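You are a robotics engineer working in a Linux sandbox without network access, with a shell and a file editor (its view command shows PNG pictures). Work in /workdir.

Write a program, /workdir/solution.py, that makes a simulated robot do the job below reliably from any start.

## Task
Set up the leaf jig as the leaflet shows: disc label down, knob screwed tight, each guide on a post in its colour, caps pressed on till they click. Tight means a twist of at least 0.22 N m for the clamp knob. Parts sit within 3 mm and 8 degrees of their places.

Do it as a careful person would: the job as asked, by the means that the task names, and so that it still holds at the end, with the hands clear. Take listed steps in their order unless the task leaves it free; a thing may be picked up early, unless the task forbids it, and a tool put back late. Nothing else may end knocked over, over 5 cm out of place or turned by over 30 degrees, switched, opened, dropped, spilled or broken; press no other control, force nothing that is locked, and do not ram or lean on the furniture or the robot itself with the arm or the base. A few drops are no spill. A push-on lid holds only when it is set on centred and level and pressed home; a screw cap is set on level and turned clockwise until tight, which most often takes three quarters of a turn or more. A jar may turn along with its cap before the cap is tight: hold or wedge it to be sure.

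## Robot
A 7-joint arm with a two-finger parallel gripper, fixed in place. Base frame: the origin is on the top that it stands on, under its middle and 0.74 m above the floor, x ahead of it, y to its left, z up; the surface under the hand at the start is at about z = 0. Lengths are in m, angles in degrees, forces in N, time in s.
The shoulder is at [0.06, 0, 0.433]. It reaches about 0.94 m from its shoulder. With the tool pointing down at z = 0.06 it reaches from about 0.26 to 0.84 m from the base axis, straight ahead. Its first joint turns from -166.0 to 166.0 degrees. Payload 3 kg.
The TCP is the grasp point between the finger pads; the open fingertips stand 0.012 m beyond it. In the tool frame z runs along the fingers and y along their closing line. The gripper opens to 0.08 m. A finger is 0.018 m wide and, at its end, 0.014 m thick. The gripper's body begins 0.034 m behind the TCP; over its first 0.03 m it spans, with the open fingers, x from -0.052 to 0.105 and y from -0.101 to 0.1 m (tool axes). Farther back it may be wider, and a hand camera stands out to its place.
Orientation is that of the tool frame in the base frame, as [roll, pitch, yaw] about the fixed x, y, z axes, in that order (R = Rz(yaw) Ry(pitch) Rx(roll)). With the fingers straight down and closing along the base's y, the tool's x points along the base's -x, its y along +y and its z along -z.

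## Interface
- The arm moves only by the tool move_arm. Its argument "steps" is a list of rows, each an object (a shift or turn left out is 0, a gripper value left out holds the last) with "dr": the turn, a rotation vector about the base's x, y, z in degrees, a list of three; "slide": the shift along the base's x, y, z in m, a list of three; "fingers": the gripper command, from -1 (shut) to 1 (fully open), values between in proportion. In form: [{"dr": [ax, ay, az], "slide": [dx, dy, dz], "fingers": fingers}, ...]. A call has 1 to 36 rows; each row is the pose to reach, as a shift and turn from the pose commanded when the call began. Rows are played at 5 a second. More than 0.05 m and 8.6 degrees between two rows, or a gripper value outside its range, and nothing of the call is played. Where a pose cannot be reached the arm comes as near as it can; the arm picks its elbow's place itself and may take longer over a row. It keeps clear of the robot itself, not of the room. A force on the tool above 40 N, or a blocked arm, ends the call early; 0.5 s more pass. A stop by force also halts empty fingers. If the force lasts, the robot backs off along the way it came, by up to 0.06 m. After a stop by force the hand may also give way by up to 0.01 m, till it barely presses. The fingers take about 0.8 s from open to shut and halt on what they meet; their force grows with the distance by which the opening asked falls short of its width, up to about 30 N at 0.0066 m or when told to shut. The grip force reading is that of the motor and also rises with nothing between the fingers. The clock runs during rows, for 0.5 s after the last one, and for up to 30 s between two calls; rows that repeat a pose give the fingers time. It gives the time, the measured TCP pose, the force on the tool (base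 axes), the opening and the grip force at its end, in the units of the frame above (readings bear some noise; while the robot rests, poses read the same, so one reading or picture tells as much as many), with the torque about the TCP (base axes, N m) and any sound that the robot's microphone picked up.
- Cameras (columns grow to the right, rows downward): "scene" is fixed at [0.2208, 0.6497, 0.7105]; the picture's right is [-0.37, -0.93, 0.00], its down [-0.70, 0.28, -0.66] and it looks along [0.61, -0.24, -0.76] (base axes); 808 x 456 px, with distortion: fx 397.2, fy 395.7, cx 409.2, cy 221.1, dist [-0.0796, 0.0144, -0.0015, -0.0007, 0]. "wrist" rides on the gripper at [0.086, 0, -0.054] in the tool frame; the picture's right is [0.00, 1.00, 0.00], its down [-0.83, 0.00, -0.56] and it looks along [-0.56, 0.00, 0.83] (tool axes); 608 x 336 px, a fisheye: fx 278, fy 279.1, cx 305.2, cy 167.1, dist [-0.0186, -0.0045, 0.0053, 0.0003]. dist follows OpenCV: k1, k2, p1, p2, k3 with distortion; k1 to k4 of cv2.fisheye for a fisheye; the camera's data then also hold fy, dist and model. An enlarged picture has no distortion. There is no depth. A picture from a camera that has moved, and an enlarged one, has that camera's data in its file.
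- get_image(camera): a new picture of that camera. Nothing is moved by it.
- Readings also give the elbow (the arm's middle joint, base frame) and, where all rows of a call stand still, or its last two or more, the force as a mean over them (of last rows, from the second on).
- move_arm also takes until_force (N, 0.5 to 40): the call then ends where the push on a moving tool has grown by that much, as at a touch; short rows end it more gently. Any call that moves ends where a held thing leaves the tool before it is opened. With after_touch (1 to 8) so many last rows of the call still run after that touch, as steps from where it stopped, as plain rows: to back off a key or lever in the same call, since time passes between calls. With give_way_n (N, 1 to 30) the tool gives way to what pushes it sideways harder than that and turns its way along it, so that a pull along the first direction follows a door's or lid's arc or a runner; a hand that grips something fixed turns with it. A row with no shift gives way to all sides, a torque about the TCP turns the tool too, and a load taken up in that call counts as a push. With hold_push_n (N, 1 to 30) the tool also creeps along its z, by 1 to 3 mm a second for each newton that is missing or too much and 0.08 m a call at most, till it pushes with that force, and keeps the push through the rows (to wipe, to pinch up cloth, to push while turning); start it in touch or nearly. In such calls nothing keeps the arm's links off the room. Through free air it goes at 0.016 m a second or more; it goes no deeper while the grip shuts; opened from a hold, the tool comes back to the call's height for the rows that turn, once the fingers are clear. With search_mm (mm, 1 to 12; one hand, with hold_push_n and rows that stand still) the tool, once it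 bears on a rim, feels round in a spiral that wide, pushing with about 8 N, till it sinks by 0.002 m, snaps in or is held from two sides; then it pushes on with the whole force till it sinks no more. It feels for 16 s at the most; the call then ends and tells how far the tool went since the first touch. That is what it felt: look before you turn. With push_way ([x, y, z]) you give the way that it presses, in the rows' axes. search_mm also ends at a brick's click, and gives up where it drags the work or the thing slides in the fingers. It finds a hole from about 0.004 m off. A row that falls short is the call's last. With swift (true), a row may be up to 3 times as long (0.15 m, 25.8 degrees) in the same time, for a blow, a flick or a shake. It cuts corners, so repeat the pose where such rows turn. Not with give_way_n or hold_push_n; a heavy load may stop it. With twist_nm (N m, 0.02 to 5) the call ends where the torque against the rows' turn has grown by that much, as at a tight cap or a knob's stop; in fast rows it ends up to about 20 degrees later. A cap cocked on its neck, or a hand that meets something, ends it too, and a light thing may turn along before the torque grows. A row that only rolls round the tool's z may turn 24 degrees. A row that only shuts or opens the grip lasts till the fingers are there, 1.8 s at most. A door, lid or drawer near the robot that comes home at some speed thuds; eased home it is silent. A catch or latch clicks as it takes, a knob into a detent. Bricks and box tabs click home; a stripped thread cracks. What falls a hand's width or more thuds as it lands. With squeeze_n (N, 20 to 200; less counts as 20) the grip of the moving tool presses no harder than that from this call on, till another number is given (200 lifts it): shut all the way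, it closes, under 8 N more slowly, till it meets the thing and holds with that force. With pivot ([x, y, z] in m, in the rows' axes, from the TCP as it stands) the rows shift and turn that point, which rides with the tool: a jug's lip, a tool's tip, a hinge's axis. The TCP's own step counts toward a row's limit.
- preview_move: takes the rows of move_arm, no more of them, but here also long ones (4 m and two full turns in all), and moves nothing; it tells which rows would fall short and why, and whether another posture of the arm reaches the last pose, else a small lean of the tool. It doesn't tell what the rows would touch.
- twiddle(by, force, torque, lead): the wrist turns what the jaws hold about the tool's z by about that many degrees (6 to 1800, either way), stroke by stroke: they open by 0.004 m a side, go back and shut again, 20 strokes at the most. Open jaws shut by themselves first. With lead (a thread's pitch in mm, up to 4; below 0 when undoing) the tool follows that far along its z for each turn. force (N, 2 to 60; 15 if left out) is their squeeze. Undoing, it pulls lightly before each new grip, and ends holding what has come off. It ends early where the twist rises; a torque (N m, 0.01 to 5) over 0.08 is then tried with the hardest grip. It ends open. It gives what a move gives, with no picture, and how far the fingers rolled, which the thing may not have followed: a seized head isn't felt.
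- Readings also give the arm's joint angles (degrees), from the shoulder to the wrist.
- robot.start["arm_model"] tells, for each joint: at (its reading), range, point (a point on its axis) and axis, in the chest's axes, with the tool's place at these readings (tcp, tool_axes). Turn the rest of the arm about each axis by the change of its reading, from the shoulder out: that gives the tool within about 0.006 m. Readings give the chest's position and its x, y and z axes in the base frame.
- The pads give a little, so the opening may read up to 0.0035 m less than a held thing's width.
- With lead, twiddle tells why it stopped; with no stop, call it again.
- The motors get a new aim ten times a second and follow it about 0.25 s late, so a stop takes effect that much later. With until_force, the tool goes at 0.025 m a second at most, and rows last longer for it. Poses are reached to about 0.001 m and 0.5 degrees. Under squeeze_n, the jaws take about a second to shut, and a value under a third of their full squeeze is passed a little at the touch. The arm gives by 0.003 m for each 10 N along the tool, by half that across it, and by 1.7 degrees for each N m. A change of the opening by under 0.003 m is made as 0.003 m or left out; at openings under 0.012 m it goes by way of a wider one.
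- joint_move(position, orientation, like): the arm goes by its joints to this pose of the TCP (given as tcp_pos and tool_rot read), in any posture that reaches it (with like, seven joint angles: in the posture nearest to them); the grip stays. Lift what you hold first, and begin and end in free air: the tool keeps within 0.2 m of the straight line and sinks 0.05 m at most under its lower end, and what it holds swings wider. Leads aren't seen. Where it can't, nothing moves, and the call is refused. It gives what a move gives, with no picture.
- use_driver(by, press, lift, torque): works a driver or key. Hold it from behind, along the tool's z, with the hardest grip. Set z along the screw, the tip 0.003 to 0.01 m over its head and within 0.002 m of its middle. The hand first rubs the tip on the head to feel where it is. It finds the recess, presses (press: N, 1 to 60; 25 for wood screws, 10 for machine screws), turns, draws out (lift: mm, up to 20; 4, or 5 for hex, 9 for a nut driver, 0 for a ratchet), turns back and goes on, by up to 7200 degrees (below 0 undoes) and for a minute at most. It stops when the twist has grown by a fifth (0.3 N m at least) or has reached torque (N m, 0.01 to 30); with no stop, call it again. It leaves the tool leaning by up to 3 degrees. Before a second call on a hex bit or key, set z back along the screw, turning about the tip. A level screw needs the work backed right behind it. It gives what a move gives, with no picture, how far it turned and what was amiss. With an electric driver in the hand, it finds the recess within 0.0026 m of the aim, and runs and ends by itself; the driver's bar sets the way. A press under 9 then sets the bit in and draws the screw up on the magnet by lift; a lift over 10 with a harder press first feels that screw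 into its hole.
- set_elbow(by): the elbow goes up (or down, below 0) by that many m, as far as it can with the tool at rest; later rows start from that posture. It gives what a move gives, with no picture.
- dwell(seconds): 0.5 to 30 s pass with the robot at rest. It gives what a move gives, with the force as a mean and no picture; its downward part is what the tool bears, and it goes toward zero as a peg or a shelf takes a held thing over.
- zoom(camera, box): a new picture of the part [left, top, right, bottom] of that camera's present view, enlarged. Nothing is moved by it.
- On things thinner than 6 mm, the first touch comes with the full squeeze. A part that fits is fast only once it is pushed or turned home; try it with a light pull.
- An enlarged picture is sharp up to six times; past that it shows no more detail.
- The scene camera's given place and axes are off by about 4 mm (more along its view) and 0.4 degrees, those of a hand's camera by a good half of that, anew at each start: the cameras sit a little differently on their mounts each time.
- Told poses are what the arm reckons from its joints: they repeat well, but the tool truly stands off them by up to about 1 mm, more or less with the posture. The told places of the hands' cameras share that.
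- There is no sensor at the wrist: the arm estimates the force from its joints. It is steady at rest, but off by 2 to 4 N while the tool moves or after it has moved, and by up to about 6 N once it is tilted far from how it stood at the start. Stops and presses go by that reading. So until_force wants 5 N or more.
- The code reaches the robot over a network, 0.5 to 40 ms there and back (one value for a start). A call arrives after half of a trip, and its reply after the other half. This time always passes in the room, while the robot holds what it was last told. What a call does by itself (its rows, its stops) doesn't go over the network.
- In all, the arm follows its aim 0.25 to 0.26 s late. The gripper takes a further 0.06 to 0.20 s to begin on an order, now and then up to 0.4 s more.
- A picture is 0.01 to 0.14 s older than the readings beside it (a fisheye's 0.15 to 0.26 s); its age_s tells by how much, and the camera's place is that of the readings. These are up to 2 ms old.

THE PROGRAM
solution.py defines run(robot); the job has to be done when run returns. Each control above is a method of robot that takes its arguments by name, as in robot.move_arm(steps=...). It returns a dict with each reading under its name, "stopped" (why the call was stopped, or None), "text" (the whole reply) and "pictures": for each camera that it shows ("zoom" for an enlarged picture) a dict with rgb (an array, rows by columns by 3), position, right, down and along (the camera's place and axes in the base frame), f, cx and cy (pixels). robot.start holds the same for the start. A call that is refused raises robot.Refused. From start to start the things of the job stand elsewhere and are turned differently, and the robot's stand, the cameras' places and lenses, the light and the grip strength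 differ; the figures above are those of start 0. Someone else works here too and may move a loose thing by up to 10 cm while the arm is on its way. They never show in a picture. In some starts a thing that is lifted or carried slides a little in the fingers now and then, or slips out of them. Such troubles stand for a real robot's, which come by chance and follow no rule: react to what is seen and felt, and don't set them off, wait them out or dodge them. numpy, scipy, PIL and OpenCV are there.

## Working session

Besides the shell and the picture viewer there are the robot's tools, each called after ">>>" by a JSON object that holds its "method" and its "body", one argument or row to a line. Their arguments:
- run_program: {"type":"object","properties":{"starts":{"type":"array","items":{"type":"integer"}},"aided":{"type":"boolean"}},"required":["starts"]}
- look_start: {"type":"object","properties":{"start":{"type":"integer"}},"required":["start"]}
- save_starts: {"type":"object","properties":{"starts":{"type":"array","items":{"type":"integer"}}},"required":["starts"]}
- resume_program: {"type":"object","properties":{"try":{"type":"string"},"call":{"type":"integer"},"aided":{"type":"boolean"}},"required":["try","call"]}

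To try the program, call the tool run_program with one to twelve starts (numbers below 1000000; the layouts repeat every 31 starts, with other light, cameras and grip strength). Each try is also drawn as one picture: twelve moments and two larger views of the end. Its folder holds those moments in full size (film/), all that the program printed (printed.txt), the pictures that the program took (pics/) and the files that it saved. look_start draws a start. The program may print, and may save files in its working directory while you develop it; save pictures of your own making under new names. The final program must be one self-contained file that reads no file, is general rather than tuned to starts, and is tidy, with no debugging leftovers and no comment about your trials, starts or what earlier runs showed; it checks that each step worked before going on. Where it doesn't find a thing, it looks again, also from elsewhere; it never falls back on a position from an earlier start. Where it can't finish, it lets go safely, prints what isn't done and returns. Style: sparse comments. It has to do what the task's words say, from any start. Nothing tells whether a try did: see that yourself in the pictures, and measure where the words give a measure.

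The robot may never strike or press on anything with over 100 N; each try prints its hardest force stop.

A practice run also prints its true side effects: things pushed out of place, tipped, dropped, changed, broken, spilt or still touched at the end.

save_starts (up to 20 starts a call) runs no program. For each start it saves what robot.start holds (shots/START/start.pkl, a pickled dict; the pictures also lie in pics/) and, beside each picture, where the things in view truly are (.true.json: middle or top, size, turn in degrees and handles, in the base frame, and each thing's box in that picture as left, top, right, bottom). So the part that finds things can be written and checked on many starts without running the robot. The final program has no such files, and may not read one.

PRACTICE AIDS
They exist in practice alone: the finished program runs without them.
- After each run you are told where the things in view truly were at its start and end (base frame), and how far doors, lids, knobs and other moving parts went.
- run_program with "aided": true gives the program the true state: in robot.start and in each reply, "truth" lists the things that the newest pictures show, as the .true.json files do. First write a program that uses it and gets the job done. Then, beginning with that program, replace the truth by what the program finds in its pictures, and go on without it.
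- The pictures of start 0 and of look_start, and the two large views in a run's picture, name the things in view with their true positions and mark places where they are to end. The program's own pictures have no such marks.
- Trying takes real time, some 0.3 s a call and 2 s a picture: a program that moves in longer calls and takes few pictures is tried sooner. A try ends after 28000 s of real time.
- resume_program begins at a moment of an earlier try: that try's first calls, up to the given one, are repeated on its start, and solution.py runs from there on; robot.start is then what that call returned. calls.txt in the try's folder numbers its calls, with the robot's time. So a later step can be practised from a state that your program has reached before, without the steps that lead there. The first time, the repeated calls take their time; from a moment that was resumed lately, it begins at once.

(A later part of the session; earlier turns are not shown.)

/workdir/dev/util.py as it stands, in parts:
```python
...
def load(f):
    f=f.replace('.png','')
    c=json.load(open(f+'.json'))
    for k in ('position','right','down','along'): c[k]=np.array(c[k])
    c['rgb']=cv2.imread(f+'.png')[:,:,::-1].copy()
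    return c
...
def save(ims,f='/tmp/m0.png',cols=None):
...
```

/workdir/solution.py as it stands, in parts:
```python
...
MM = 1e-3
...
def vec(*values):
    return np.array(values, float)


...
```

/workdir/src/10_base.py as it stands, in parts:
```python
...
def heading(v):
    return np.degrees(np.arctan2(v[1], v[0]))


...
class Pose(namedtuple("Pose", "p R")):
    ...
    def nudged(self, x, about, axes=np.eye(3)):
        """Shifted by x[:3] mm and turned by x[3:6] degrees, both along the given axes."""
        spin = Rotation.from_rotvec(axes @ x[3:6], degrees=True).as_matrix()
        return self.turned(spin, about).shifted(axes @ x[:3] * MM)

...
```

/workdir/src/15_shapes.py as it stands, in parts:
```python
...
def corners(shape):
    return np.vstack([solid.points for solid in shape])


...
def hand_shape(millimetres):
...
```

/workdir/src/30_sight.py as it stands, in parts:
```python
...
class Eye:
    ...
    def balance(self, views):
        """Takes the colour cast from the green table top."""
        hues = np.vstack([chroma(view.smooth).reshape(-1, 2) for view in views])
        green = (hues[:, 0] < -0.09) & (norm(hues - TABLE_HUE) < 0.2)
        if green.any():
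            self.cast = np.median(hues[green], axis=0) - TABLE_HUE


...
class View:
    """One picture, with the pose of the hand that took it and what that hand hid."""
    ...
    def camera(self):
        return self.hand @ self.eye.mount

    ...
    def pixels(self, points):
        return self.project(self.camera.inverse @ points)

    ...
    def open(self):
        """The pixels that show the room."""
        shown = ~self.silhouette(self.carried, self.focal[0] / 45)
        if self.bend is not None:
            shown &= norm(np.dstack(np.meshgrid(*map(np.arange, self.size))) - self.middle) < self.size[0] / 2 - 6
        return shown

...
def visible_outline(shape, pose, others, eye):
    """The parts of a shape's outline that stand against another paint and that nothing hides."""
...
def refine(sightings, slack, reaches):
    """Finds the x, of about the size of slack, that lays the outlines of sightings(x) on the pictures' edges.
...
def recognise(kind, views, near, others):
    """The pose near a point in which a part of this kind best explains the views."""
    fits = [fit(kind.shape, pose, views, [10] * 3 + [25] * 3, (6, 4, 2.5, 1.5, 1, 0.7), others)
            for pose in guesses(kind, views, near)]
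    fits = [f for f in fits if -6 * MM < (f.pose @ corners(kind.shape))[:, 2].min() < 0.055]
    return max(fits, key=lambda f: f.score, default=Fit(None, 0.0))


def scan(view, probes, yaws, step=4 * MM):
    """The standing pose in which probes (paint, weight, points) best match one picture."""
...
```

```bash
cd /workdir; cat dev/t1.py dev/util.py dev/mont.py dev/arm0.py dev/mk0.sh; cat solution.py | tail -60; cat shots/0/pics/*wrist*.true.json | head -c 3000
```

```text
import pickle,glob,sys,time
exec(''.join(open(f).read() for f in sorted(glob.glob('/workdir/src/[123]*.py'))))
from util import save
np.set_printoptions(suppress=True,precision=3,linewidth=170)
COL=dict(green=(0,160,0),wood=(200,160,90),white=(255,255,255),red=(255,0,0),bluish=(0,200,255),blue=(0,0,255),brass=(255,255,0),black=(255,0,255))
def lab(v):
    im=np.full(v.rgb.shape,70,np.uint8)
    for k,c in COL.items(): im[v.masks[k]]=c
    im[~v.open]=v.rgb[~v.open]
    return im
if __name__=='__main__':
  ims=[]
  for s in (0,1):
    st=pickle.load(open(f'/workdir/shots/{s}/start.pkl','rb')); eye=Eye(st); print(eye.mount.p)
    V=[]
    for x in pickle.load(open(f'/workdir/runs/010_start{s}/survey.pkl','rb')):
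        p=dict(x['pic']); p['rgb']=cv2.imdecode(p['rgb'],1); h=tool_pose(x)
        V.append(View(p,eye,h,[(hand_shape(80),h)]))
    W=V[::3]; eye.balance(W); print(eye.cast)
    t=time.time(); r=Relief(vec(.4,.3,0),.7,.004); r.carve(W); print(time.time()-t)
    for v in W:
        a=scan(v,JIG_PROBES,range(0,180,6)); b=scan(v,DISC_PROBES,range(0,360,8)); print(a.pose.p,round(heading(a.pose.R[:,0])),round(a.score,2),b.pose.p,round(heading(b.pose.R[:,0])),round(b.score,2))
    print(time.time()-t)
    hm=cv2.applyColorMap((np.sqrt(r.height/TALL)*255).astype(np.uint8),cv2.COLORMAP_JET)[::-1,::-1,::-1]
    k=2+s
    ims+=[lab(W[k-1]),lab(W[k]),lab(W[k+1]),lab(V[3*k+2])[100:436],lab(V[3*k+1])[200:536],hm[:336]]
  save(ims,cols=3)
import json, numpy as np, cv2
from lib0 import *
def load(f):
    f=f.replace('.png','')
    c=json.load(open(f+'.json'))
    for k in ('position','right','down','along'): c[k]=np.array(c[k])
    c['rgb']=cv2.imread(f+'.png')[:,:,::-1].copy()
    return c
def rectify(c,O,ex,ey,xr,yr,res,grid=.01,gain=1.):
    xs=np.arange(xr[0],xr[1],res); ys=np.arange(yr[0],yr[1],res)
    X,Y=np.meshgrid(xs,ys)
    P=O+X.reshape(-1,1)*ex+Y.reshape(-1,1)*ey
    uv=project(c,P).astype(np.float32).reshape(*X.shape,2)
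    im=cv2.remap(c['rgb'],uv[...,0],uv[...,1],cv2.INTER_CUBIC)
    im=np.clip(im*float(gain),0,255).astype(np.uint8)
    if grid:
        o=im.copy()
        for g in np.arange(np.ceil(xr[0]/grid),xr[1]/grid):
            u=int(round((g*grid-xr[0])/res)); cv2.line(o,(u,0),(u,im.shape[0]),(0,255,0) if g else (255,0,0),1)
        for g in np.arange(np.ceil(yr[0]/grid),yr[1]/grid):
            u=int(round((g*grid-yr[0])/res)); cv2.line(o,(0,u),(im.shape[1],u),(0,255,0) if g else (255,0,0),1)
        im=cv2.addWeighted(im,.75,o,.25,0)
        for g in np.arange(np.ceil(xr[0]/grid),xr[1]/grid):
            u=int(round((g*grid-xr[0])/res))
            if grid/res>30 or g%2==0: cv2.putText(im,f'{g*grid*1000:.0f}',(u+1,10),0,.35,(255,255,0))
        for g in np.arange(np.ceil(yr[0]/grid),yr[1]/grid):
            u=int(round((g*grid-yr[0])/res)); cv2.putText(im,f'{g*grid*1000:.0f}',(0,u-1),0,.35,(255,255,0))
    return im
def save(ims,f='/tmp/m0.png',cols=None):
    cols=cols or len(ims)
    h=max(i.shape[0] for i in ims); w=max(i.shape[1] for i in ims)
    m=np.zeros((h*((len(ims)+cols-1)//cols),w*cols,3),np.uint8)
    for j,i in enumerate(ims):
        if i.ndim==2: i=np.dstack([i]*3)
        m[(j//cols)*h:(j//cols)*h+i.shape[0],(j%cols)*w:(j%cols)*w+i.shape[1]]=i
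    cv2.imwrite(f,m[:,:,::-1])
import sys,glob
from PIL import Image, ImageDraw
def mont(fs,cols=3,w=540,out='/tmp/m0.png'):
    ims=[Image.open(f).convert('RGB') for f in fs]
    ims=[i.resize((w,int(i.height*w/i.width)),Image.LANCZOS) for i in ims]
    h=max(i.height for i in ims)
    m=Image.new('RGB',(w*cols,h*((len(ims)+cols-1)//cols)))
    for j,(i,f) in enumerate(zip(ims,fs)):
        ImageDraw.Draw(i).text((3,3),f.split('/')[-1],fill='yellow'); m.paste(i,((j%cols)*w,(j//cols)*h))
    m.save(out)
if __name__=='__main__':
    mont(sys.argv[3:],int(sys.argv[1]),int(sys.argv[2]))

import time
np.set_printoptions(suppress=True,precision=2,linewidth=150)
class Arm:
    def __init__(s,robot):
        s.robot=robot; s.chain=Chain(robot.start); s.note(robot.start,'start')
    def note(s,r,tag,target=None):
        s.reply=r; s.pose=Pose(vec(*r['tcp_pos']),Rotation.from_euler('xyz',r['tool_rot'],degrees=True).as_matrix()); s.q=vec(*r['joint angles']); s.width=r['width']
        extra={k:v for k,v in r.items() if k not in ('stopped','text','t','tcp_pos','tool_rot','ft_force','wrist_torque','width','gripper_force','joint angles','elbow',"joints allow a turn about the tool's z of",'chest position','chest axes','truth','pictures','arm_model')}
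        e='' if target is None else f'err {(s.pose.p-target.p)/MM} {target.turn_to(s.pose)}'
        print(tag,r['t'],r['tcp_pos'],e,'F',r['ft_force'],'T',r['wrist_torque'],'w',r['width'],r['gripper_force'],'q',s.q.round().astype(int),r['stopped'] or '',extra or '')
        return r
    def line(s,t,step=.04,ang=8,hold=1,fingers=None,**kw):
        while True:
            d=t.p-s.pose.p; rv=s.pose.turn_to(t); n=int(max(1,np.ceil(norm(d)/step),np.ceil(norm(rv)/ang)))
            rows=[dict(slide=(d*i/n).tolist(),dr=(rv*i/n).tolist()) for i in list(range(1,n+1))+[n]*hold]
            if fingers is not None: rows[0]['fingers']=fingers/.04-1
            r=s.note(s.robot.move_arm(steps=rows[:36],**kw),'line',t)
            if len(rows)<=36 or r['stopped']: return r
    def by(s,d,**kw): return s.line(s.pose.shifted(d),**kw)
    def jump(s,t,q=None):
        if q is None: q=s.chain.solve([t])[0][0]
        print('want',q)
        return s.note(s.robot.joint_move(position=t.p.tolist(),orientation=Rotation.from_matrix(t.R).as_euler('xyz',degrees=True).tolist(),like=q.tolist()),'jump',t)
    def grip(s,w,n=1,**kw): return s.note(s.robot.move_arm(steps=[dict(fingers=w/.04-1)]*n,**kw),'grip')
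    def shot(s,P,half,cam='scene'):
        c=s.robot.start['pictures']['scene'] if cam=='scene' else s.robot.get_image(camera='wrist')['pictures']['wrist']
        u,v=project(c,P)[0]; h=half*c['f']/norm(P-c['position']); H,W=c['rgb'].shape[:2]; h=min(h,H/2-1); u=np.clip(u,h,W-h); v=np.clip(v,h,H-h)
        return s.robot.zoom(camera=cam,box=[int(u-h),int(v-h),int(u+h),int(v+h)])
def truth(r,name): return [t for t in r['truth'] if name in t['name']]
def project(c,P):
    P=np.atleast_2d(P)-c['position']
    x,y,z=P@c['right'],P@c['down'],P@c['along']
    a,b=x/z,y/z
    m=c.get('model')
    if m=='fisheye':
        r=np.hypot(x,y); th=np.arctan2(r,z); k=c['dist']
        td=th*(1+k[0]*th**2+k[1]*th**4+k[2]*th**6+k[3]*th**8); a,b=x/np.maximum(r,1e-12)*td,y/np.maximum(r,1e-12)*td
    elif m=='radial':
        k1,k2,p1,p2,k3=c['dist']; r2=a*a+b*b; g=1+k1*r2+k2*r2**2+k3*r2**3
        a,b=a*g+2*p1*a*b+p2*(r2+2*a*a),b*g+p1*(r2+2*b*b)+2*p2*a*b
    return np.column_stack([c['cx']+c['f']*a,c['cy']+c.get('fy',c['f'])*b])
#!/bin/bash
cat /workdir/src/10_base.py /workdir/src/20_chain.py /workdir/dev/arm0.py "$@" > /workdir/solution.py
        gap = self.clearance(q)
        cost = self.awkwardness(q)[0] + np.maximum(0, 1 - gap / 0.04) ** 2 + np.maximum(0, 50 - q[:, 3]) ** 2 / 400
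        cost = np.where(reached & (gap > 0.006), cost, np.inf).reshape(len(starts), -1)
        return q.reshape(len(starts), -1, 7)[cost.argmin(0), np.arange(len(poses))], cost.min(0)

import time
np.set_printoptions(suppress=True,precision=2,linewidth=150)
class Arm:
    def __init__(s,robot):
        s.robot=robot; s.chain=Chain(robot.start); s.note(robot.start,'start')
    def note(s,r,tag,target=None):
        s.reply=r; s.pose=Pose(vec(*r['tcp_pos']),Rotation.from_euler('xyz',r['tool_rot'],degrees=True).as_matrix()); s.q=vec(*r['joint angles']); s.width=r['width']
        extra={k:v for k,v in r.items() if k not in ('stopped','text','t','tcp_pos','tool_rot','ft_force','wrist_torque','width','gripper_force','joint angles','elbow',"joints allow a turn about the tool's z of",'chest position','chest axes','truth','pictures','arm_model')}
        e='' if target is None else f'err {(s.pose.p-target.p)/MM} {target.turn_to(s.pose)}'
        print(tag,r['t'],r['tcp_pos'],e,'F',r['ft_force'],'T',r['wrist_torque'],'w',r['width'],r['gripper_force'],'q',s.q.round().astype(int),r['stopped'] or '',extra or '')
        return r
    def line(s,t,step=.04,ang=8,hold=1,fingers=None,**kw):
        while True:
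            d=t.p-s.pose.p; rv=s.pose.turn_to(t); n=int(max(1,np.ceil(norm(d)/step),np.ceil(norm(rv)/ang)))
            rows=[dict(slide=(d*i/n).tolist(),dr=(rv*i/n).tolist()) for i in list(range(1,n+1))+[n]*hold]
            if fingers is not None: rows[0]['fingers']=fingers/.04-1
            r=s.note(s.robot.move_arm(steps=rows[:36],**kw),'line',t)
            if len(rows)<=36 or r['stopped']: return r
    def by(s,d,**kw): return s.line(s.pose.shifted(d),**kw)
    def jump(s,t,q=None):
        if q is None: q=s.chain.solve([t])[0][0]
        print('want',q)
        return s.note(s.robot.joint_move(position=t.p.tolist(),orientation=Rotation.from_matrix(t.R).as_euler('xyz',degrees=True).tolist(),like=q.tolist()),'jump',t)
    def grip(s,w,n=1,**kw): return s.note(s.robot.move_arm(steps=[dict(fingers=w/.04-1)]*n,**kw),'grip')
    def shot(s,P,half,cam='scene'):
        c=s.robot.start['pictures']['scene'] if cam=='scene' else s.robot.get_image(camera='wrist')['pictures']['wrist']
        u,v=project(c,P)[0]; h=half*c['f']/norm(P-c['position']); H,W=c['rgb'].shape[:2]; h=min(h,H/2-1); u=np.clip(u,h,W-h); v=np.clip(v,h,H-h)
        return s.robot.zoom(camera=cam,box=[int(u-h),int(v-h),int(u+h),int(v+h)])
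def truth(r,name): return [t for t in r['truth'] if name in t['name']]
def project(c,P):
    P=np.atleast_2d(P)-c['position']
    x,y,z=P@c['right'],P@c['down'],P@c['along']
    a,b=x/z,y/z
    m=c.get('model')
    if m=='fisheye':
        r=np.hypot(x,y); th=np.arctan2(r,z); k=c['dist']
        td=th*(1+k[0]*th**2+k[1]*th**4+k[2]*th**6+k[3]*th**8); a,b=x/np.maximum(r,1e-12)*td,y/np.maximum(r,1e-12)*td
    elif m=='radial':
        k1,k2,p1,p2,k3=c['dist']; r2=a*a+b*b; g=1+k1*r2+k2*r2**2+k3*r2**3
        a,b=a*g+2*p1*a*b+p2*(r2+2*a*a),b*g+p1*(r2+2*b*b)+2*p2*a*b
    return np.column_stack([c['cx']+c['f']*a,c['cy']+c.get('fy',c['f'])*b])
def run(robot):
    import pickle
    a=Arm(robot); out=[]
    def keep(r,k):
        p=dict(r['pictures'][k]); p['rgb']=cv2.imencode('.png',p['rgb'])[1]
        out.append(dict(pic=p,tcp_pos=a.reply['tcp_pos'],tool_rot=a.reply['tool_rot'],width=a.width,truth=r.get('truth'),keys=list(r)))
    a.by((.34-a.pose.p[2])*Z)
    for b in (-35,-10,15,40,65,90):
        t=Pose(flat(a.chain.shoulder)+.46*towards(b)+.34*Z,tool_down(b-90,-22))
        a.jump(t); robot.dwell(seconds=.5)
        keep(robot.get_image(camera='wrist'),'wrist')
        H,W=robot.start['pictures']['wrist']['rgb'].shape[:2]
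        for l in (.12,.38): keep(robot.zoom(camera='wrist',box=[int(l*W),0,int(l*W+.8*H),int(.8*H)]),'zoom')
    pickle.dump(out,open('survey.pkl','wb'))
{"time_s": 0.0, "things": [{"name": "leaf jig base", "centre": [0.52, 0.145, 0.029], "size": [0.15, 0.15, 0.059], "yaw": -135.0, "tilt": 0, "foot_top_z": [0.0, 0.059], "box": [385, 22, 525, 184]}, {"name": "recordable disc", "centre": [0.722, 0.246, 0.071], "size": [0.118, 0.118, 0.001], "yaw": 45.0, "tilt": 90, "foot_top_z": [0.012, 0.13], "box": [465, 211, 512, 281]}, {"name": "red arc guide", "centre": [0.747, 0.402, 0.014], "size": [0.062, 0.075, 0.013], "yaw": -46.0, "tilt": 17, "foot_top_z": [-0.006, 0.034], "box": [511, 211, 536, 232]}, {"name": "blue arc guide", "centre": [0.59, 0.273, 0.019], "size": [0.056, 0.075, 0.013], "yaw": -99.0, "tilt": 0, "foot_top_z": [0.012, 0.025], "box": [500, 140, 529, 179]}, {"name": "red arc guide", "centre": [0.422, 0.031, 0.019], "size": [0.062, 0.075, 0.013], "yaw": -132.0, "tilt": 0, "foot_top_z": [0.012, 0.025], "box": [370, 1, 433, 64]}, {"name": "blue arc guide", "centre": [0.325, -0.032, 0.019], "size": [0.056, 0.075, 0.013], "yaw": 144.0, "tilt": 0, "foot_top_z": [0.012, 0.025], "box": [304, -86, 377, -26]}, {"name": "black post cap", "centre": [0.779, 0.353, 0.007], "size": [0.018, 0.018, 0.014], "yaw": -5.0, "tilt": 0, "foot_top_z": [0.0, 0.015], "box": [499, 230, 507, 238]}, {"name": "black post cap", "centre": [0.64, 0.216, 0.019], "size": [0.018, 0.018, 0.014], "yaw": -135.0, "tilt": 0, "foot_top_z": [0.012, 0.027], "box": [475, 181, 487, 194]}, {"name": "black post cap", "centre": [0.541, -0.033, 0.009], "size": [0.018, 0.018, 0.014], "yaw": -137.0, "tilt": 88, "foot_top_z": [-0.004, 0.021], "box": [326, 114, 343, 131]}, {"name": "black post cap", "centre": [0.402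, -0.133, 0.009], "size": [0.018, 0.018, 0.014], "yaw": -138.0, "tilt": 90, "foot_top_z": [-0.001, 0.019], "box": [238, -1, 258, 19]}, {"name": "clamp knob", "centre": [0.438, -0.069, 0.029], "size": [0.035, 0.035, 0.033], "yaw": 9.0, "tilt": 0, "foot_top_z": [0.012, 0.045], "box": [288, 25, 324, 61]}, {"name": "leaf jig leaflet", "centre": [0.688, -0.052, 0.133], "size": [0.42, 0.193, 0.265], "yaw": -143.0, "tilt": 0, "foot_top_z": [0.0, 0.265], "box": [79, 65, 412, 349]}, {"name": "jig knob board", "centre": [0.375, -0.014, 0.006], "size": [0.21, 0.18, 0.012], "yaw": -135.0, "tilt": 0, "foot_top_z": [0.0, 0.012], "box": [215, -124, 485, 112]}, {"name": "orange club t-shirt", "centre": [0.214, -0.265, 0.039], "corners": [[0.119, -0.224, 0.018], [0.212, -0.371, 0.013], [0.313, -0.307, 0.006], [0.24, -0.166, 0.014]], "top_z": 0.12, "own_corners": [[0.135, -0.208, 0.006], [0.186, -0.283, 0.006], [0.221, -0.362, 0.005], [0.246, -0.182, 0.005]], "lies_open": 0.21, "neck": [0.31, -0.309, 0.015], "box": [30, -132, 205, 9]}, {"name": "shirt basket", "centre": [0.212, -0.269, 0.033], "size": [0.205, 0.225, 0.065], "yaw": -135.0, "tilt": 0, "foot_top_z": [0.0, 0.065], "box": [12, -141, 254, 46]}]}
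```

View /workdir/start0/pics/000_scene.png

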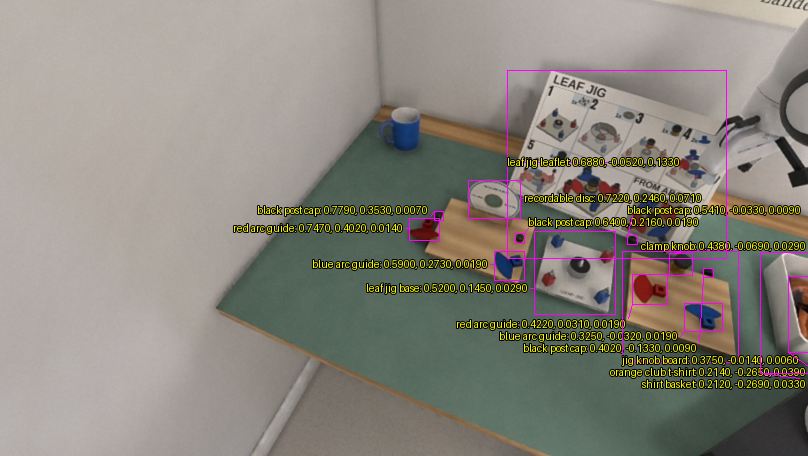

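```bash
cd /workdir; cat dev/e3.py; ls runs/006_start7 runs/006_start7/pics | head -30; ls runs/006_start7/pics | wc -l; cat dev/e5.py | head -80
```

```text
def run(robot):
    a=Arm(robot); D=vec(.337,.635,.071); J=vec(.265,.42,0)
    g=Pose(D+.057*Z,tool_down(90))
    a.line(Pose(vec(.28,.4,.32),a.pose.R))
    a.jump(g.shifted(.12*Z))
    a.grip(.03)
    a.line(g.shifted(.03*Z)); a.line(g,step=.01); a.line(g)
    a.grip(0); a.grip(0)
    held=a.pose.inverse@Pose(D,np.eye(3))
    a.shot(D,.08)
    a.by(.04*Z,step=.008); a.by(.08*Z)
    a.shot(a.pose@held.p,.07,'wrist')
    al=30
    t=Pose(J+.049*Z+X*.0015,turn(Y,-(90-al)))@held.inverse
    a.jump(t.shifted(.10*Z))
    a.line(t.shifted(.02*Z)); a.line(t.shifted(.02*Z)); a.shot(J+.05*Z,.12); a.shot(J+.05*Z,.07,'wrist')
    a.line(t.shifted(-.002*Z),step=.002,until_force=6)
    a.shot(J+.05*Z,.12); a.shot(J+.05*Z,.04,'wrist')
    for w in (.03,.055,.08):
        a.note(robot.move_arm(steps=[dict(fingers=x/.04-1) for x in np.linspace(a.width+.004,w,5)]),'open'); a.shot(J+.05*Z,.04,'wrist')
    a.by(-.03*X,step=.005); a.by(.1*Z); a.shot(J+.04*Z,.08)
    print(truth(robot.get_image(camera='scene'),'disc'))
runs/006_start7:
calls.txt
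film
film.png
pics
printed.txt
solution.py

runs/006_start7/pics:
000_scene.json
000_scene.png
000_wrist.json
000_wrist.png
003_wrist.json
003_wrist.png
004_zoom.json
004_zoom.png
009_wrist.json
009_wrist.png
010_zoom.json
010_zoom.png
011_zoom.json
011_zoom.png
012_zoom.json
012_zoom.png
017_wrist.json
017_wrist.png
018_zoom.json
018_zoom.png
019_zoom.json
90
def run(robot):
    a=Arm.__new__(Arm); a.robot=robot
    print(list(robot.start))
    a.chain=Chain(robot.start) if 'arm_model' in robot.start else None
    a.note(robot.dwell(seconds=.5),'start')
    J=vec(.265,.42,0)
    a.by(.12*Z)
    def best(ts):
        q,c=a.chain.solve(ts); i=int(np.argmin(c)); return ts[i],q[i]
    for (c,yaw,off,post,err) in [((.193,.284),-106,.02035,135,vec(0,0,0)),((.251,.583),-11,.017,45,vec(.001,.001,0)),((.194,.713),-24,.02035,-45,vec(-.002,.001,0))]:
        G=Pose(vec(*c,.012)-off*towards(yaw+180),turn(Z,yaw+180))
        g,q=best([Pose(G.p+.014*Z,tool_down(yaw+k)) for k in (0,180)])
        a.jump(g.shifted(.14*Z),q); a.grip(.04); a.line(g.shifted(.03*Z)); a.shot(G.p,.04,'wrist'); a.line(g,step=.01); a.grip(0)
        held=g.inverse@G
        a.by(.12*Z,step=.02); a.shot(a.pose.p,.04,'wrist')
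        T=Pose(J+.07715*towards(post)+.03725*Z+err,turn(Z,post+180))@held.inverse
        a.jump(T.shifted(.08*Z)); a.line(T.shifted(.03*Z)); a.shot(a.pose.p-.02*Z,.04,'wrist')
        r=a.line(T.shifted(-.003*Z),step=.003,until_force=6); a.shot(a.pose.p-.01*Z,.04,'wrist')
        if a.pose.p[2]>T.p[2]+.002:
            r=a.note(robot.move_arm(steps=[dict()]*3,hold_push_n=8,search_mm=3),'search',T); print(r['text'])
        a.grip(.035); a.by(.1*Z,step=.02); print(truth(robot.get_image(camera='wrist'),'guide'))
    for (c,post,err) in [((.3,.715,.012),135,vec(0,0,0)),((.299,.655,.012),45,vec(.001,.001,0)),((.358,.087,0),-45,vec(-.002,.001,0))]:
        C=Pose(vec(*c),np.eye(3))
        g,q=best([Pose(C.p+.0145*Z,tool_down(k)) for k in (0,180)])
        a.jump(g.shifted(.14*Z),q); a.grip(.032); a.line(g.shifted(.03*Z)); a.shot(C.p,.03,'wrist'); a.line(g,step=.01); a.grip(0)
        a.by(.12*Z,step=.02); a.shot(a.pose.p,.03,'wrist')
        T,q=best([Pose(J+.07715*towards(post)+(.04985+.0145)*Z+err,tool_down(post+k)) for k in (0,180)])
        a.jump(T.shifted(.08*Z),q); a.line(T.shifted(.015*Z)); a.shot(a.pose.p-.02*Z,.03,'wrist')
        r=a.line(T.shifted(-.003*Z),step=.002,until_force=6); a.shot(a.pose.p-.01*Z,.03,'wrist')
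        r=a.note(robot.move_arm(steps=[dict()]*3,hold_push_n=25,search_mm=3),'search',T); print(r['text'])
        a.shot(a.pose.p-.01*Z,.03,'wrist')
        a.grip(.035); a.by(.06*Z,step=.02); print(truth(robot.get_image(camera='wrist'),'cap'))
```

```bash
cd /workdir; tail -32 runs/006_start7/solution.py; ls runs/006_start7/pics | grep png | tr '\n' ' '; echo; cat runs/006_start7/pics/004_zoom.json; echo; cat runs/006_start7/pics/003_wrist.json; echo; head -20 runs/006_start7/calls.txt | cut -c1-200; python3 -c "
import json
for t in json.load(open('shots/7/pics/000_scene.true.json'))['things']: print(t['name'],t['centre'],t.get('yaw'),t.get('tilt'),t.get('foot_top_z'))"
```

```text
    return np.column_stack([c['cx']+c['f']*a,c['cy']+c.get('fy',c['f'])*b])
def zoom_at(arm,cam,P,half,c=None):
    c=c or arm.last['pictures'].get(cam) or arm.r.get_image(camera=cam)['pictures'][cam]
    u,v=project(c,P)[0]; h=half*c['f']/np.linalg.norm(np.array(P)-c['position'])
    H,W=c['rgb'].shape[:2]; h=min(h,H/2-1); u=np.clip(u,h,W-h); v=np.clip(v,h,H-h)
    r=arm.r.zoom(camera=cam,box=[int(u-h),int(v-h),int(u+h),int(v+h)])
    return r['pictures']['zoom']
def truth(r,name): return [t for t in r['truth'] if name in t['name']]
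def view(a,P,yaw,tilt,dist):
    R=down(yaw,tilt); along=R@A(-.5609,0,.8278)
    p=np.array(P)-along*dist-R@A(.086,0,-.0555)
    if np.linalg.norm((p-a.p)[:2])>.1 or np.linalg.norm(Rot.from_matrix(R@a.R.T).as_rotvec(degrees=True))>20:
        a.go(A(*a.p[:2],max(a.p[2],.17)))
        a.go(A(*p[:2],max(p[2],.17)),R)
    a.go(p,R,hold=2)
    return a.r.get_image(camera='wrist')['pictures']['wrist']
def run(robot):
    a=Arm(robot); B=A(.265,.47,0)
    a.go(A(.28,.4,.25))
    for yaw,tilt in ((180,0),(180,30),(180,-25),(270,0),(330,0),(270,0),(180,0),(110,0)):
        c=view(a,B+A(0,0,.03),yaw,tilt,.185 if tilt>=0 else .2)
        zoom_at(a,'wrist',B+A(0,0,.03),.11,c)
        if yaw==180 and tilt!=0:
            zoom_at(a,'wrist',B+A(0,0,.03),.035,c)
            zoom_at(a,'wrist',B+A(-.056,.056,.035),.035,c)
    for P in (A(0.258,0.322,0.015),A(0.233,0.21,0.015),A(0.396,0.352,0.007),A(0.284,0.182,0.019),A(0.451,0.2,0.017)):
        for tilt in (34,-20):
            c=view(a,P,180 if P[0]>.27 else 120,tilt,.17)
            zoom_at(a,'wrist',P,.05 if P[2]==.015 else .03,c)
    c=view(a,A(.336,.685,.06),180,-10,.28)
    zoom_at(a,'wrist',A(.336,.685,.06),.08,c)
    zoom_at(a,'wrist',A(.336,.685,.071),.03,c)
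000_scene.png 000_wrist.png 003_wrist.png 004_zoom.png 009_wrist.png 010_zoom.png 011_zoom.png 012_zoom.png 017_wrist.png 018_zoom.png 019_zoom.png 020_zoom.png 025_wrist.png 026_zoom.png 030_wrist.png 031_zoom.png 036_wrist.png 037_zoom.png 042_wrist.png 043_zoom.png 048_wrist.png 049_zoom.png 053_wrist.png 054_zoom.png 059_wrist.png 060_zoom.png 065_wrist.png 066_zoom.png 071_wrist.png 072_zoom.png 077_wrist.png 078_zoom.png 083_wrist.png 084_zoom.png 088_wrist.png 089_zoom.png 094_wrist.png 095_zoom.png 100_wrist.png 101_zoom.png 106_wrist.png 107_zoom.png 112_wrist.png 113_zoom.png 114_zoom.png 
{"position": [0.1608, 0.4699, 0.1833], "right": [-0.0016, 1.0, 0.0005], "down": [0.8267, 0.0011, 0.5627], "along": [0.5627, 0.0014, -0.8267], "f": 378.0, "cx": 305.7, "cy": 306.6, "age_s": 0.181}
{"position": [0.1608, 0.4699, 0.1833], "right": [-0.0016, 1.0, 0.0005], "down": [0.8267, 0.0011, 0.5627], "along": [0.5627, 0.0014, -0.8267], "f": 278.0, "cx": 305.2, "cy": 167.1, "fy": 279.1, "dist": [-0.0186, -0.0045, 0.0053, 0.0003], "model": "fisheye", "age_s": 0.204}
1 1.8 s move_arm
2 3.5 s move_arm
3 3.5 s get_image
4 3.5 s zoom
5 4.6 s move_arm
6 6.1 s move_arm
7 7.5 s move_arm
8 7.5 s get_image
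9 7.5 s zoom
10 7.5 s zoom
11 7.5 s zoom
12 8.7 s move_arm
13 11.0 s move_arm
14 12.3 s move_arm
15 12.3 s get_image
16 12.3 s zoom
17 12.4 s zoom
18 12.4 s zoom
19 13.5 s move_arm
20 16.6 s move_arm
leaf jig base [0.265, 0.47, 0.029] -90.0 0 [0.0, 0.059]
recordable disc [0.336, 0.685, 0.071] 90.0 90 [0.012, 0.13]
red arc guide [0.179, 0.757, 0.017] -100.0 18 [-0.002, 0.037]
blue arc guide [0.216, 0.614, 0.019] 163.0 0 [0.012, 0.025]
red arc guide [0.258, 0.322, 0.019] -15.0 0 [0.012, 0.025]
blue arc guide [0.233, 0.21, 0.019] 178.0 0 [0.012, 0.025]
black post cap [0.288, 0.712, 0.019] 93.0 0 [0.012, 0.027]
black post cap [0.3, 0.605, 0.019] -90.0 0 [0.012, 0.027]
black post cap [0.396, 0.352, 0.007] -154.0 180 [0.0, 0.015]
black post cap [0.284, 0.182, 0.019] -82.0 0 [0.012, 0.027]
clamp knob [0.451, 0.2, 0.017] 28.0 180 [0.0, 0.033]
jig knob board [0.278, 0.257, 0.006] -92.0 0 [0.0, 0.012]
leaf jig leaflet [0.512, 0.525, 0.133] -92.0 0 [0.0, 0.265]
orange club t-shirt [0.339, -0.036, 0.039] None None None
shirt basket [0.34, -0.04, 0.033] -90.0 0 [0.0, 0.065]
```

```bash
cd /workdir/dev; cat > t2.py <<'E'
from t1 import *
import json
from util import load
def views_of(run,st,ids,eye):
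    out=[]
    m0=Eye(st).mount
    for i in ids:
        f=glob.glob(f'{run}/pics/{i:03d}_*.png')[0]; c=load(f)
        cam=Pose(c['position'],Rotation.from_matrix(np.column_stack([c[k] for k in ('right','down','along')])).as_matrix())
        h=cam@m0.inverse; out.append(View(c,eye,h,[(hand_shape(80),h)]))
    return out
def draw(v,scene,k=1):
    im=cv2.resize(np.clip(v.rgb*1.3,0,255).astype(np.uint8),None,fx=k,fy=k,interpolation=cv2.INTER_CUBIC)
    for shape,pose in scene:
        if pose is None: continue
        pts=visible_outline(shape,pose,[s for s in v.carried if s[0] is not shape],v.camera.p)[0]
        for u in ((v.pixels(pose@pts)+.5)*k-.5).round().astype(int): cv2.circle(im,tuple(int(a) for a in u),1,(255,255,0),-1)
    return im
if __name__=='__main__':
    run='/workdir/runs/006_start7'; st=pickle.load(open('/workdir/shots/7/start.pkl','rb')); eye=Eye(st)
    eye.balance(views_of(run,st,[3,9,17,25,30],eye))
    V=views_of(run,st,[4,10,18,26,31,48],eye)
    t=time.time()
    best=max((scan(v,JIG_PROBES,range(0,180,6)) for v in views_of(run,st,[3,25],eye)),key=lambda f:f.score); print(best.pose.p,heading(best.pose.R[:,0]),best.score,time.time()-t)
    jig=fit(JIG,best.pose,V,[10,10,.1,.01,.01,10],(8,5,3,2,1)); print(jig.pose.p,heading(jig.pose.R[:,0]),jig.score,time.time()-t)
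    m0=eye.mount
    def sightings(x):
        m=m0.nudged(x[:6],m0.p); J=jig.pose.nudged(x[6:],jig.pose.p)
        return [Sighting(v,v.hand@m,JIG,J,v.carried) for v in V]
    x,sc=refine(sightings,[2,2,2,.3,.3,.3,5,5,.1,.01,.01,3],(5,3,2,1,.7)); print(x,sc,time.time()-t)
    eye.mount=m0.nudged(x[:6],m0.p); J=jig.pose.nudged(x[6:],jig.pose.p); print(J.p/MM,heading(J.R[:,0]))
    ims=[draw(v,[(JIG,J),v.carried[0]]) for v in V[:3]]
    for kind,ids,near in [(GUIDES['red'],(54,60),(.258,.322,.015)),(GUIDES['blue'],(66,72),(.233,.21,.015)),(CAP,(78,84),(.396,.352,.007)),(CAP,(89,95),(.284,.182,.019)),(KNOB,(101,107),(.451,.2,.017))]:
        W=views_of(run,st,ids,eye); t=time.time(); f=recognise(kind,W,vec(*near),[])
        if f.pose is not None:
            c=f.pose@corners(kind.shape); print(kind.name,f.pose.p/MM,f.pose.R[:,2],heading(f.pose.R[:,0]),c[:,2].min()/MM,f.score,time.time()-t)
        else: print(kind.name,'none')
        ims+=[draw(v,[(kind.shape,f.pose)]) for v in W[:2]]
    save([cv2.resize(i,(420,420),interpolation=cv2.INTER_AREA) for i in ims[:12]],cols=4)
E
python3 t2.py
```

```text
[0.261 0.467 0.   ] 138.0 0.9135823 0.18533825874328613
[ 0.264  0.471 -0.   ] 134.9940967419721 0.933822267389555 0.3541262149810791
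[-0.093  0.315 -0.885  0.236 -0.139  0.036  0.197 -0.155  0.244  0.001 -0.     0.011] [1.    0.959 0.649 0.888 0.92  0.847] 0.5091404914855957
[263.991 470.671   0.079] 135.00529937925018
red guide [276.901 317.284  12.306] [ 0.003 -0.001  1.   ] 165.23417908929372 12.275007595140009 0.9969325153374233 0.30040979385375977
blue guide [215.737 210.812  12.545] [-0.005 -0.003  1.   ] -1.4049362392359435 12.464742557276194 0.9929078014184397 0.2877507209777832
cap [395.37  351.966  14.561] [ 0.063  0.001 -0.998] 159.61800455955483 -0.3170466968560846 0.9791963319473714 0.37227797508239746
cap [282.796 182.847  12.808] [-0.043 -0.002  0.999] 121.55030648821123 12.440757476352898 1.0 0.3764159679412842
knob [450.667 200.89   33.174] [-0.021 -0.001 -1.   ] 94.78797992806739 -0.18818870568621665 0.9482758620689655 0.43321871757507324
```

View /tmp/m0.png

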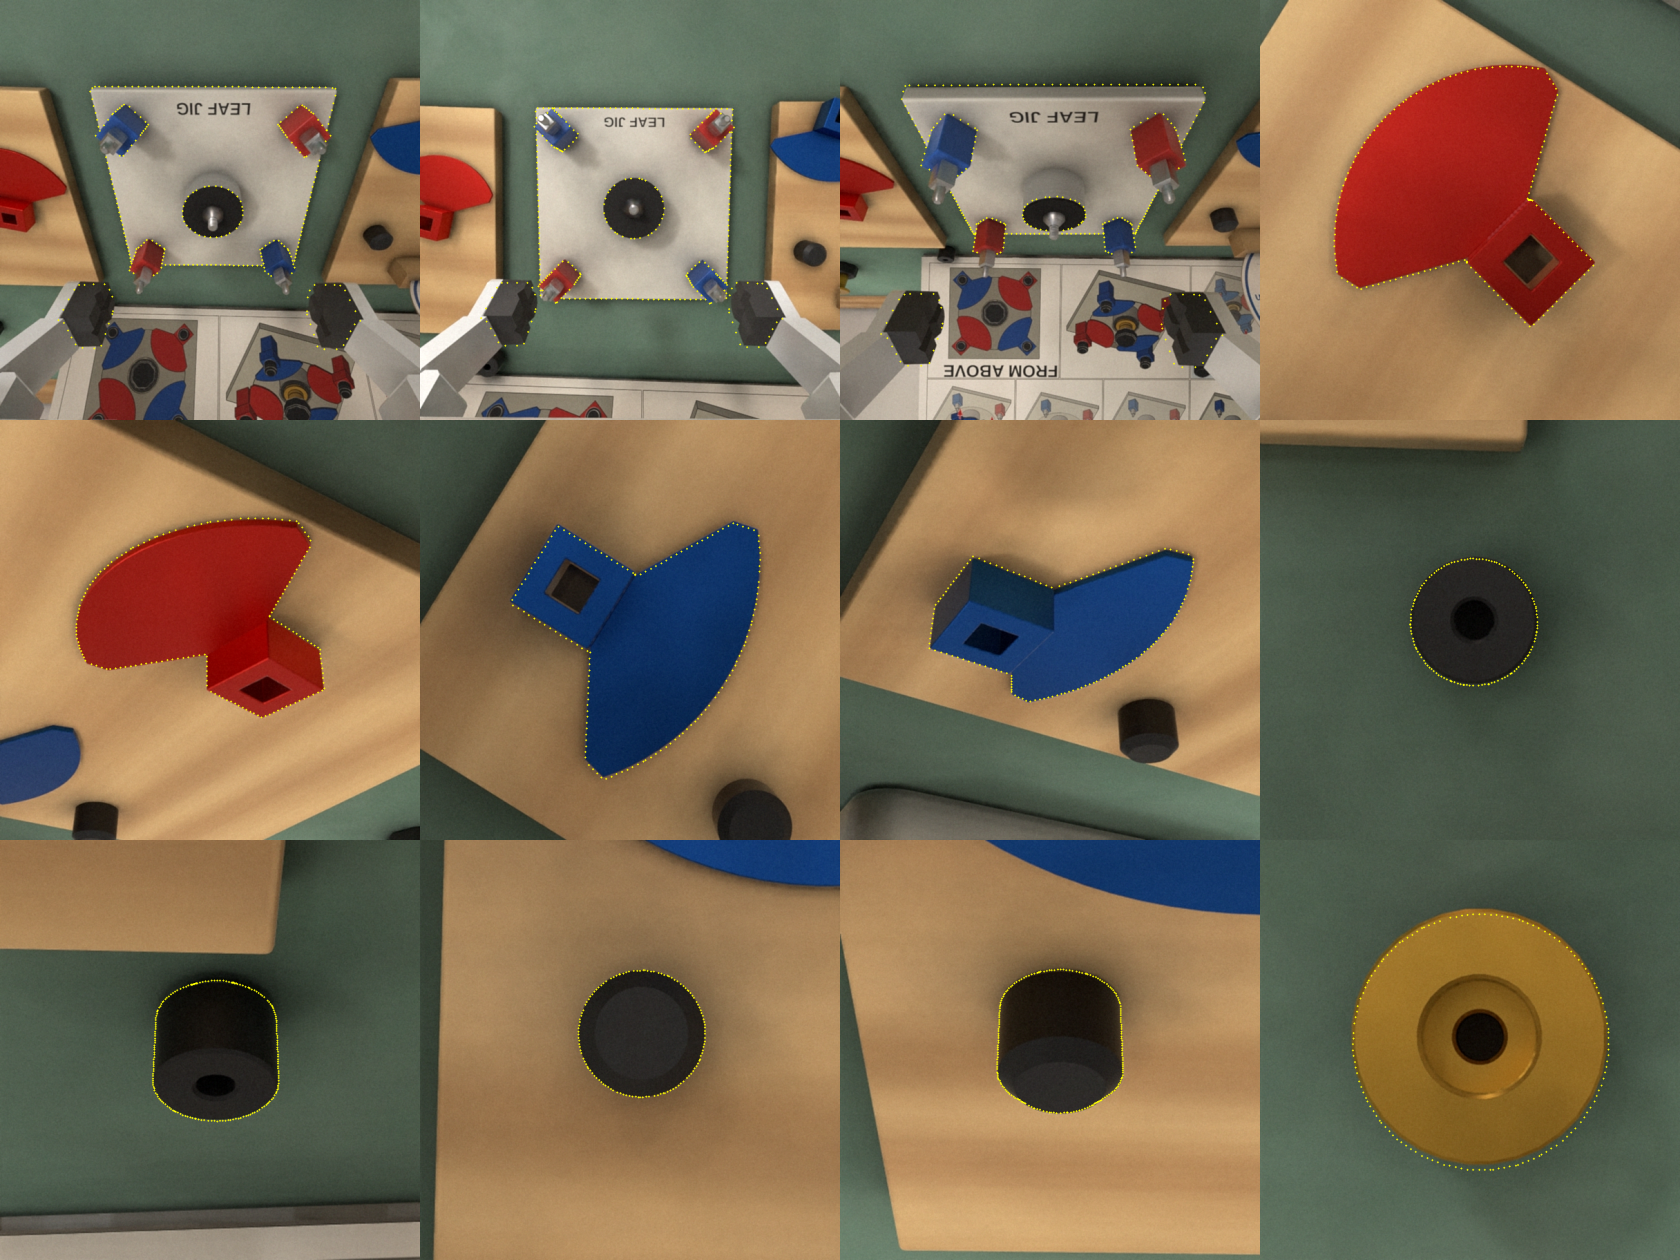

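```bash
cd /workdir; python3 - <<'E'
import json,glob,pickle,numpy as np
S=pickle.load(open('runs/010_start0/survey.pkl','rb'))
for x in S[:3]: print({k:v for k,v in x['pic'].items() if k!='rgb'})
sz=set(); names={}
for s in range(31):
    T={}
    for f in glob.glob(f'shots/{s}/pics/*.true.json'):
        for t in json.load(open(f))['things']:
            names.setdefault(t['name'],set()).add(s)
            if 'leaflet' in t['name']: sz.add(tuple(t['size']))
print(sz); print({k:len(v) for k,v in names.items()})
for s in (0,1,7): print(pickle.load(open(f'shots/{s}/start.pkl','rb'))['pictures']['scene']['position'])
E
ls runs/008_start18/pics | grep png | tr '\n' ' '; python3 dev/mont.py 4 400 $(ls runs/008_start18/pics/*zoom.png | head -8)
```

```text
{'position': array([ 0.4033, -0.3123,  0.4235]), 'right': array([-0.8172,  0.5764, -0.0019]), 'down': array([0.5629, 0.7987, 0.2125]), 'along': array([ 0.124 ,  0.1726, -0.9771]), 'f': 278.0, 'cx': 305.2, 'cy': 167.1, 'fy': 279.1, 'dist': array([-0.0186, -0.0045,  0.0053,  0.0003]), 'model': 'fisheye', 'age_s': 0.199}
{'position': array([ 0.4033, -0.3123,  0.4235]), 'right': array([-0.8172,  0.5764, -0.0019]), 'down': array([0.5629, 0.7987, 0.2125]), 'along': array([ 0.124 ,  0.1726, -0.9771]), 'f': 387.7, 'cx': 550.0, 'cy': 397.7, 'age_s': 0.193}
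{'position': array([ 0.4033, -0.3123,  0.4235]), 'right': array([-0.8172,  0.5764, -0.0019]), 'down': array([0.5628, 0.7987, 0.2125]), 'along': array([ 0.124 ,  0.1727, -0.9771]), 'f': 450.4, 'cx': 144.3, 'cy': 396.5, 'age_s': 0.186}
{(0.42, 0.193, 0.265)}
{'leaf jig base': 31, 'recordable disc': 31, 'red arc guide': 31, 'blue arc guide': 31, 'black post cap': 31, 'clamp knob': 31, 'leaf jig leaflet': 25, 'jig knob board': 26, 'orange club t-shirt': 12, 'shirt basket': 9, 'jig disc board': 15}
[0.2208 0.6497 0.7105]
[0.0508 0.6497 0.5504]
[-1.4427  0.9117  1.4191]
042_scene.png 063_wrist.png 064_zoom.png 068_wrist.png 069_zoom.png 071_wrist.png 072_zoom.png 073_wrist.png 076_wrist.png 079_wrist.png 082_wrist.png 
```

View /tmp/m0.png

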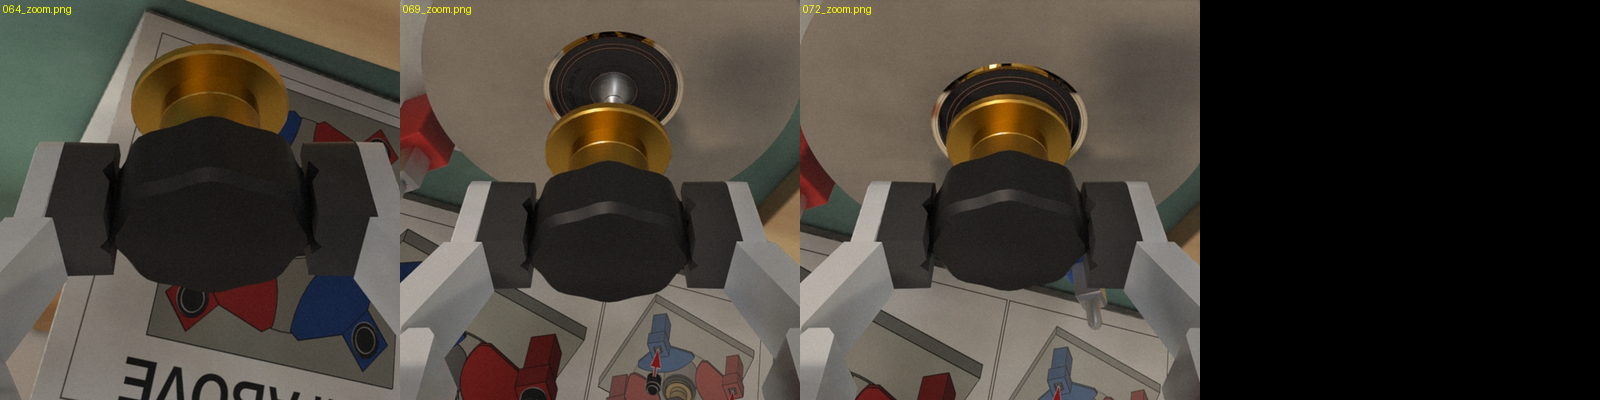

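```bash
cd /workdir; ls runs/007_start18/pics | grep png | tr '\n' ' '; python3 dev/mont.py 4 400 $(ls runs/007_start18/pics/*zoom.png | head -8)
```

```text
000_scene.png 000_wrist.png 011_zoom.png 014_wrist.png 015_zoom.png 020_zoom.png 021_wrist.png 022_zoom.png 025_zoom.png 026_wrist.png 027_zoom.png 029_wrist.png 030_zoom.png 032_wrist.png 033_zoom.png 036_wrist.png 037_zoom.png 040_zoom.png 041_scene.png 
```

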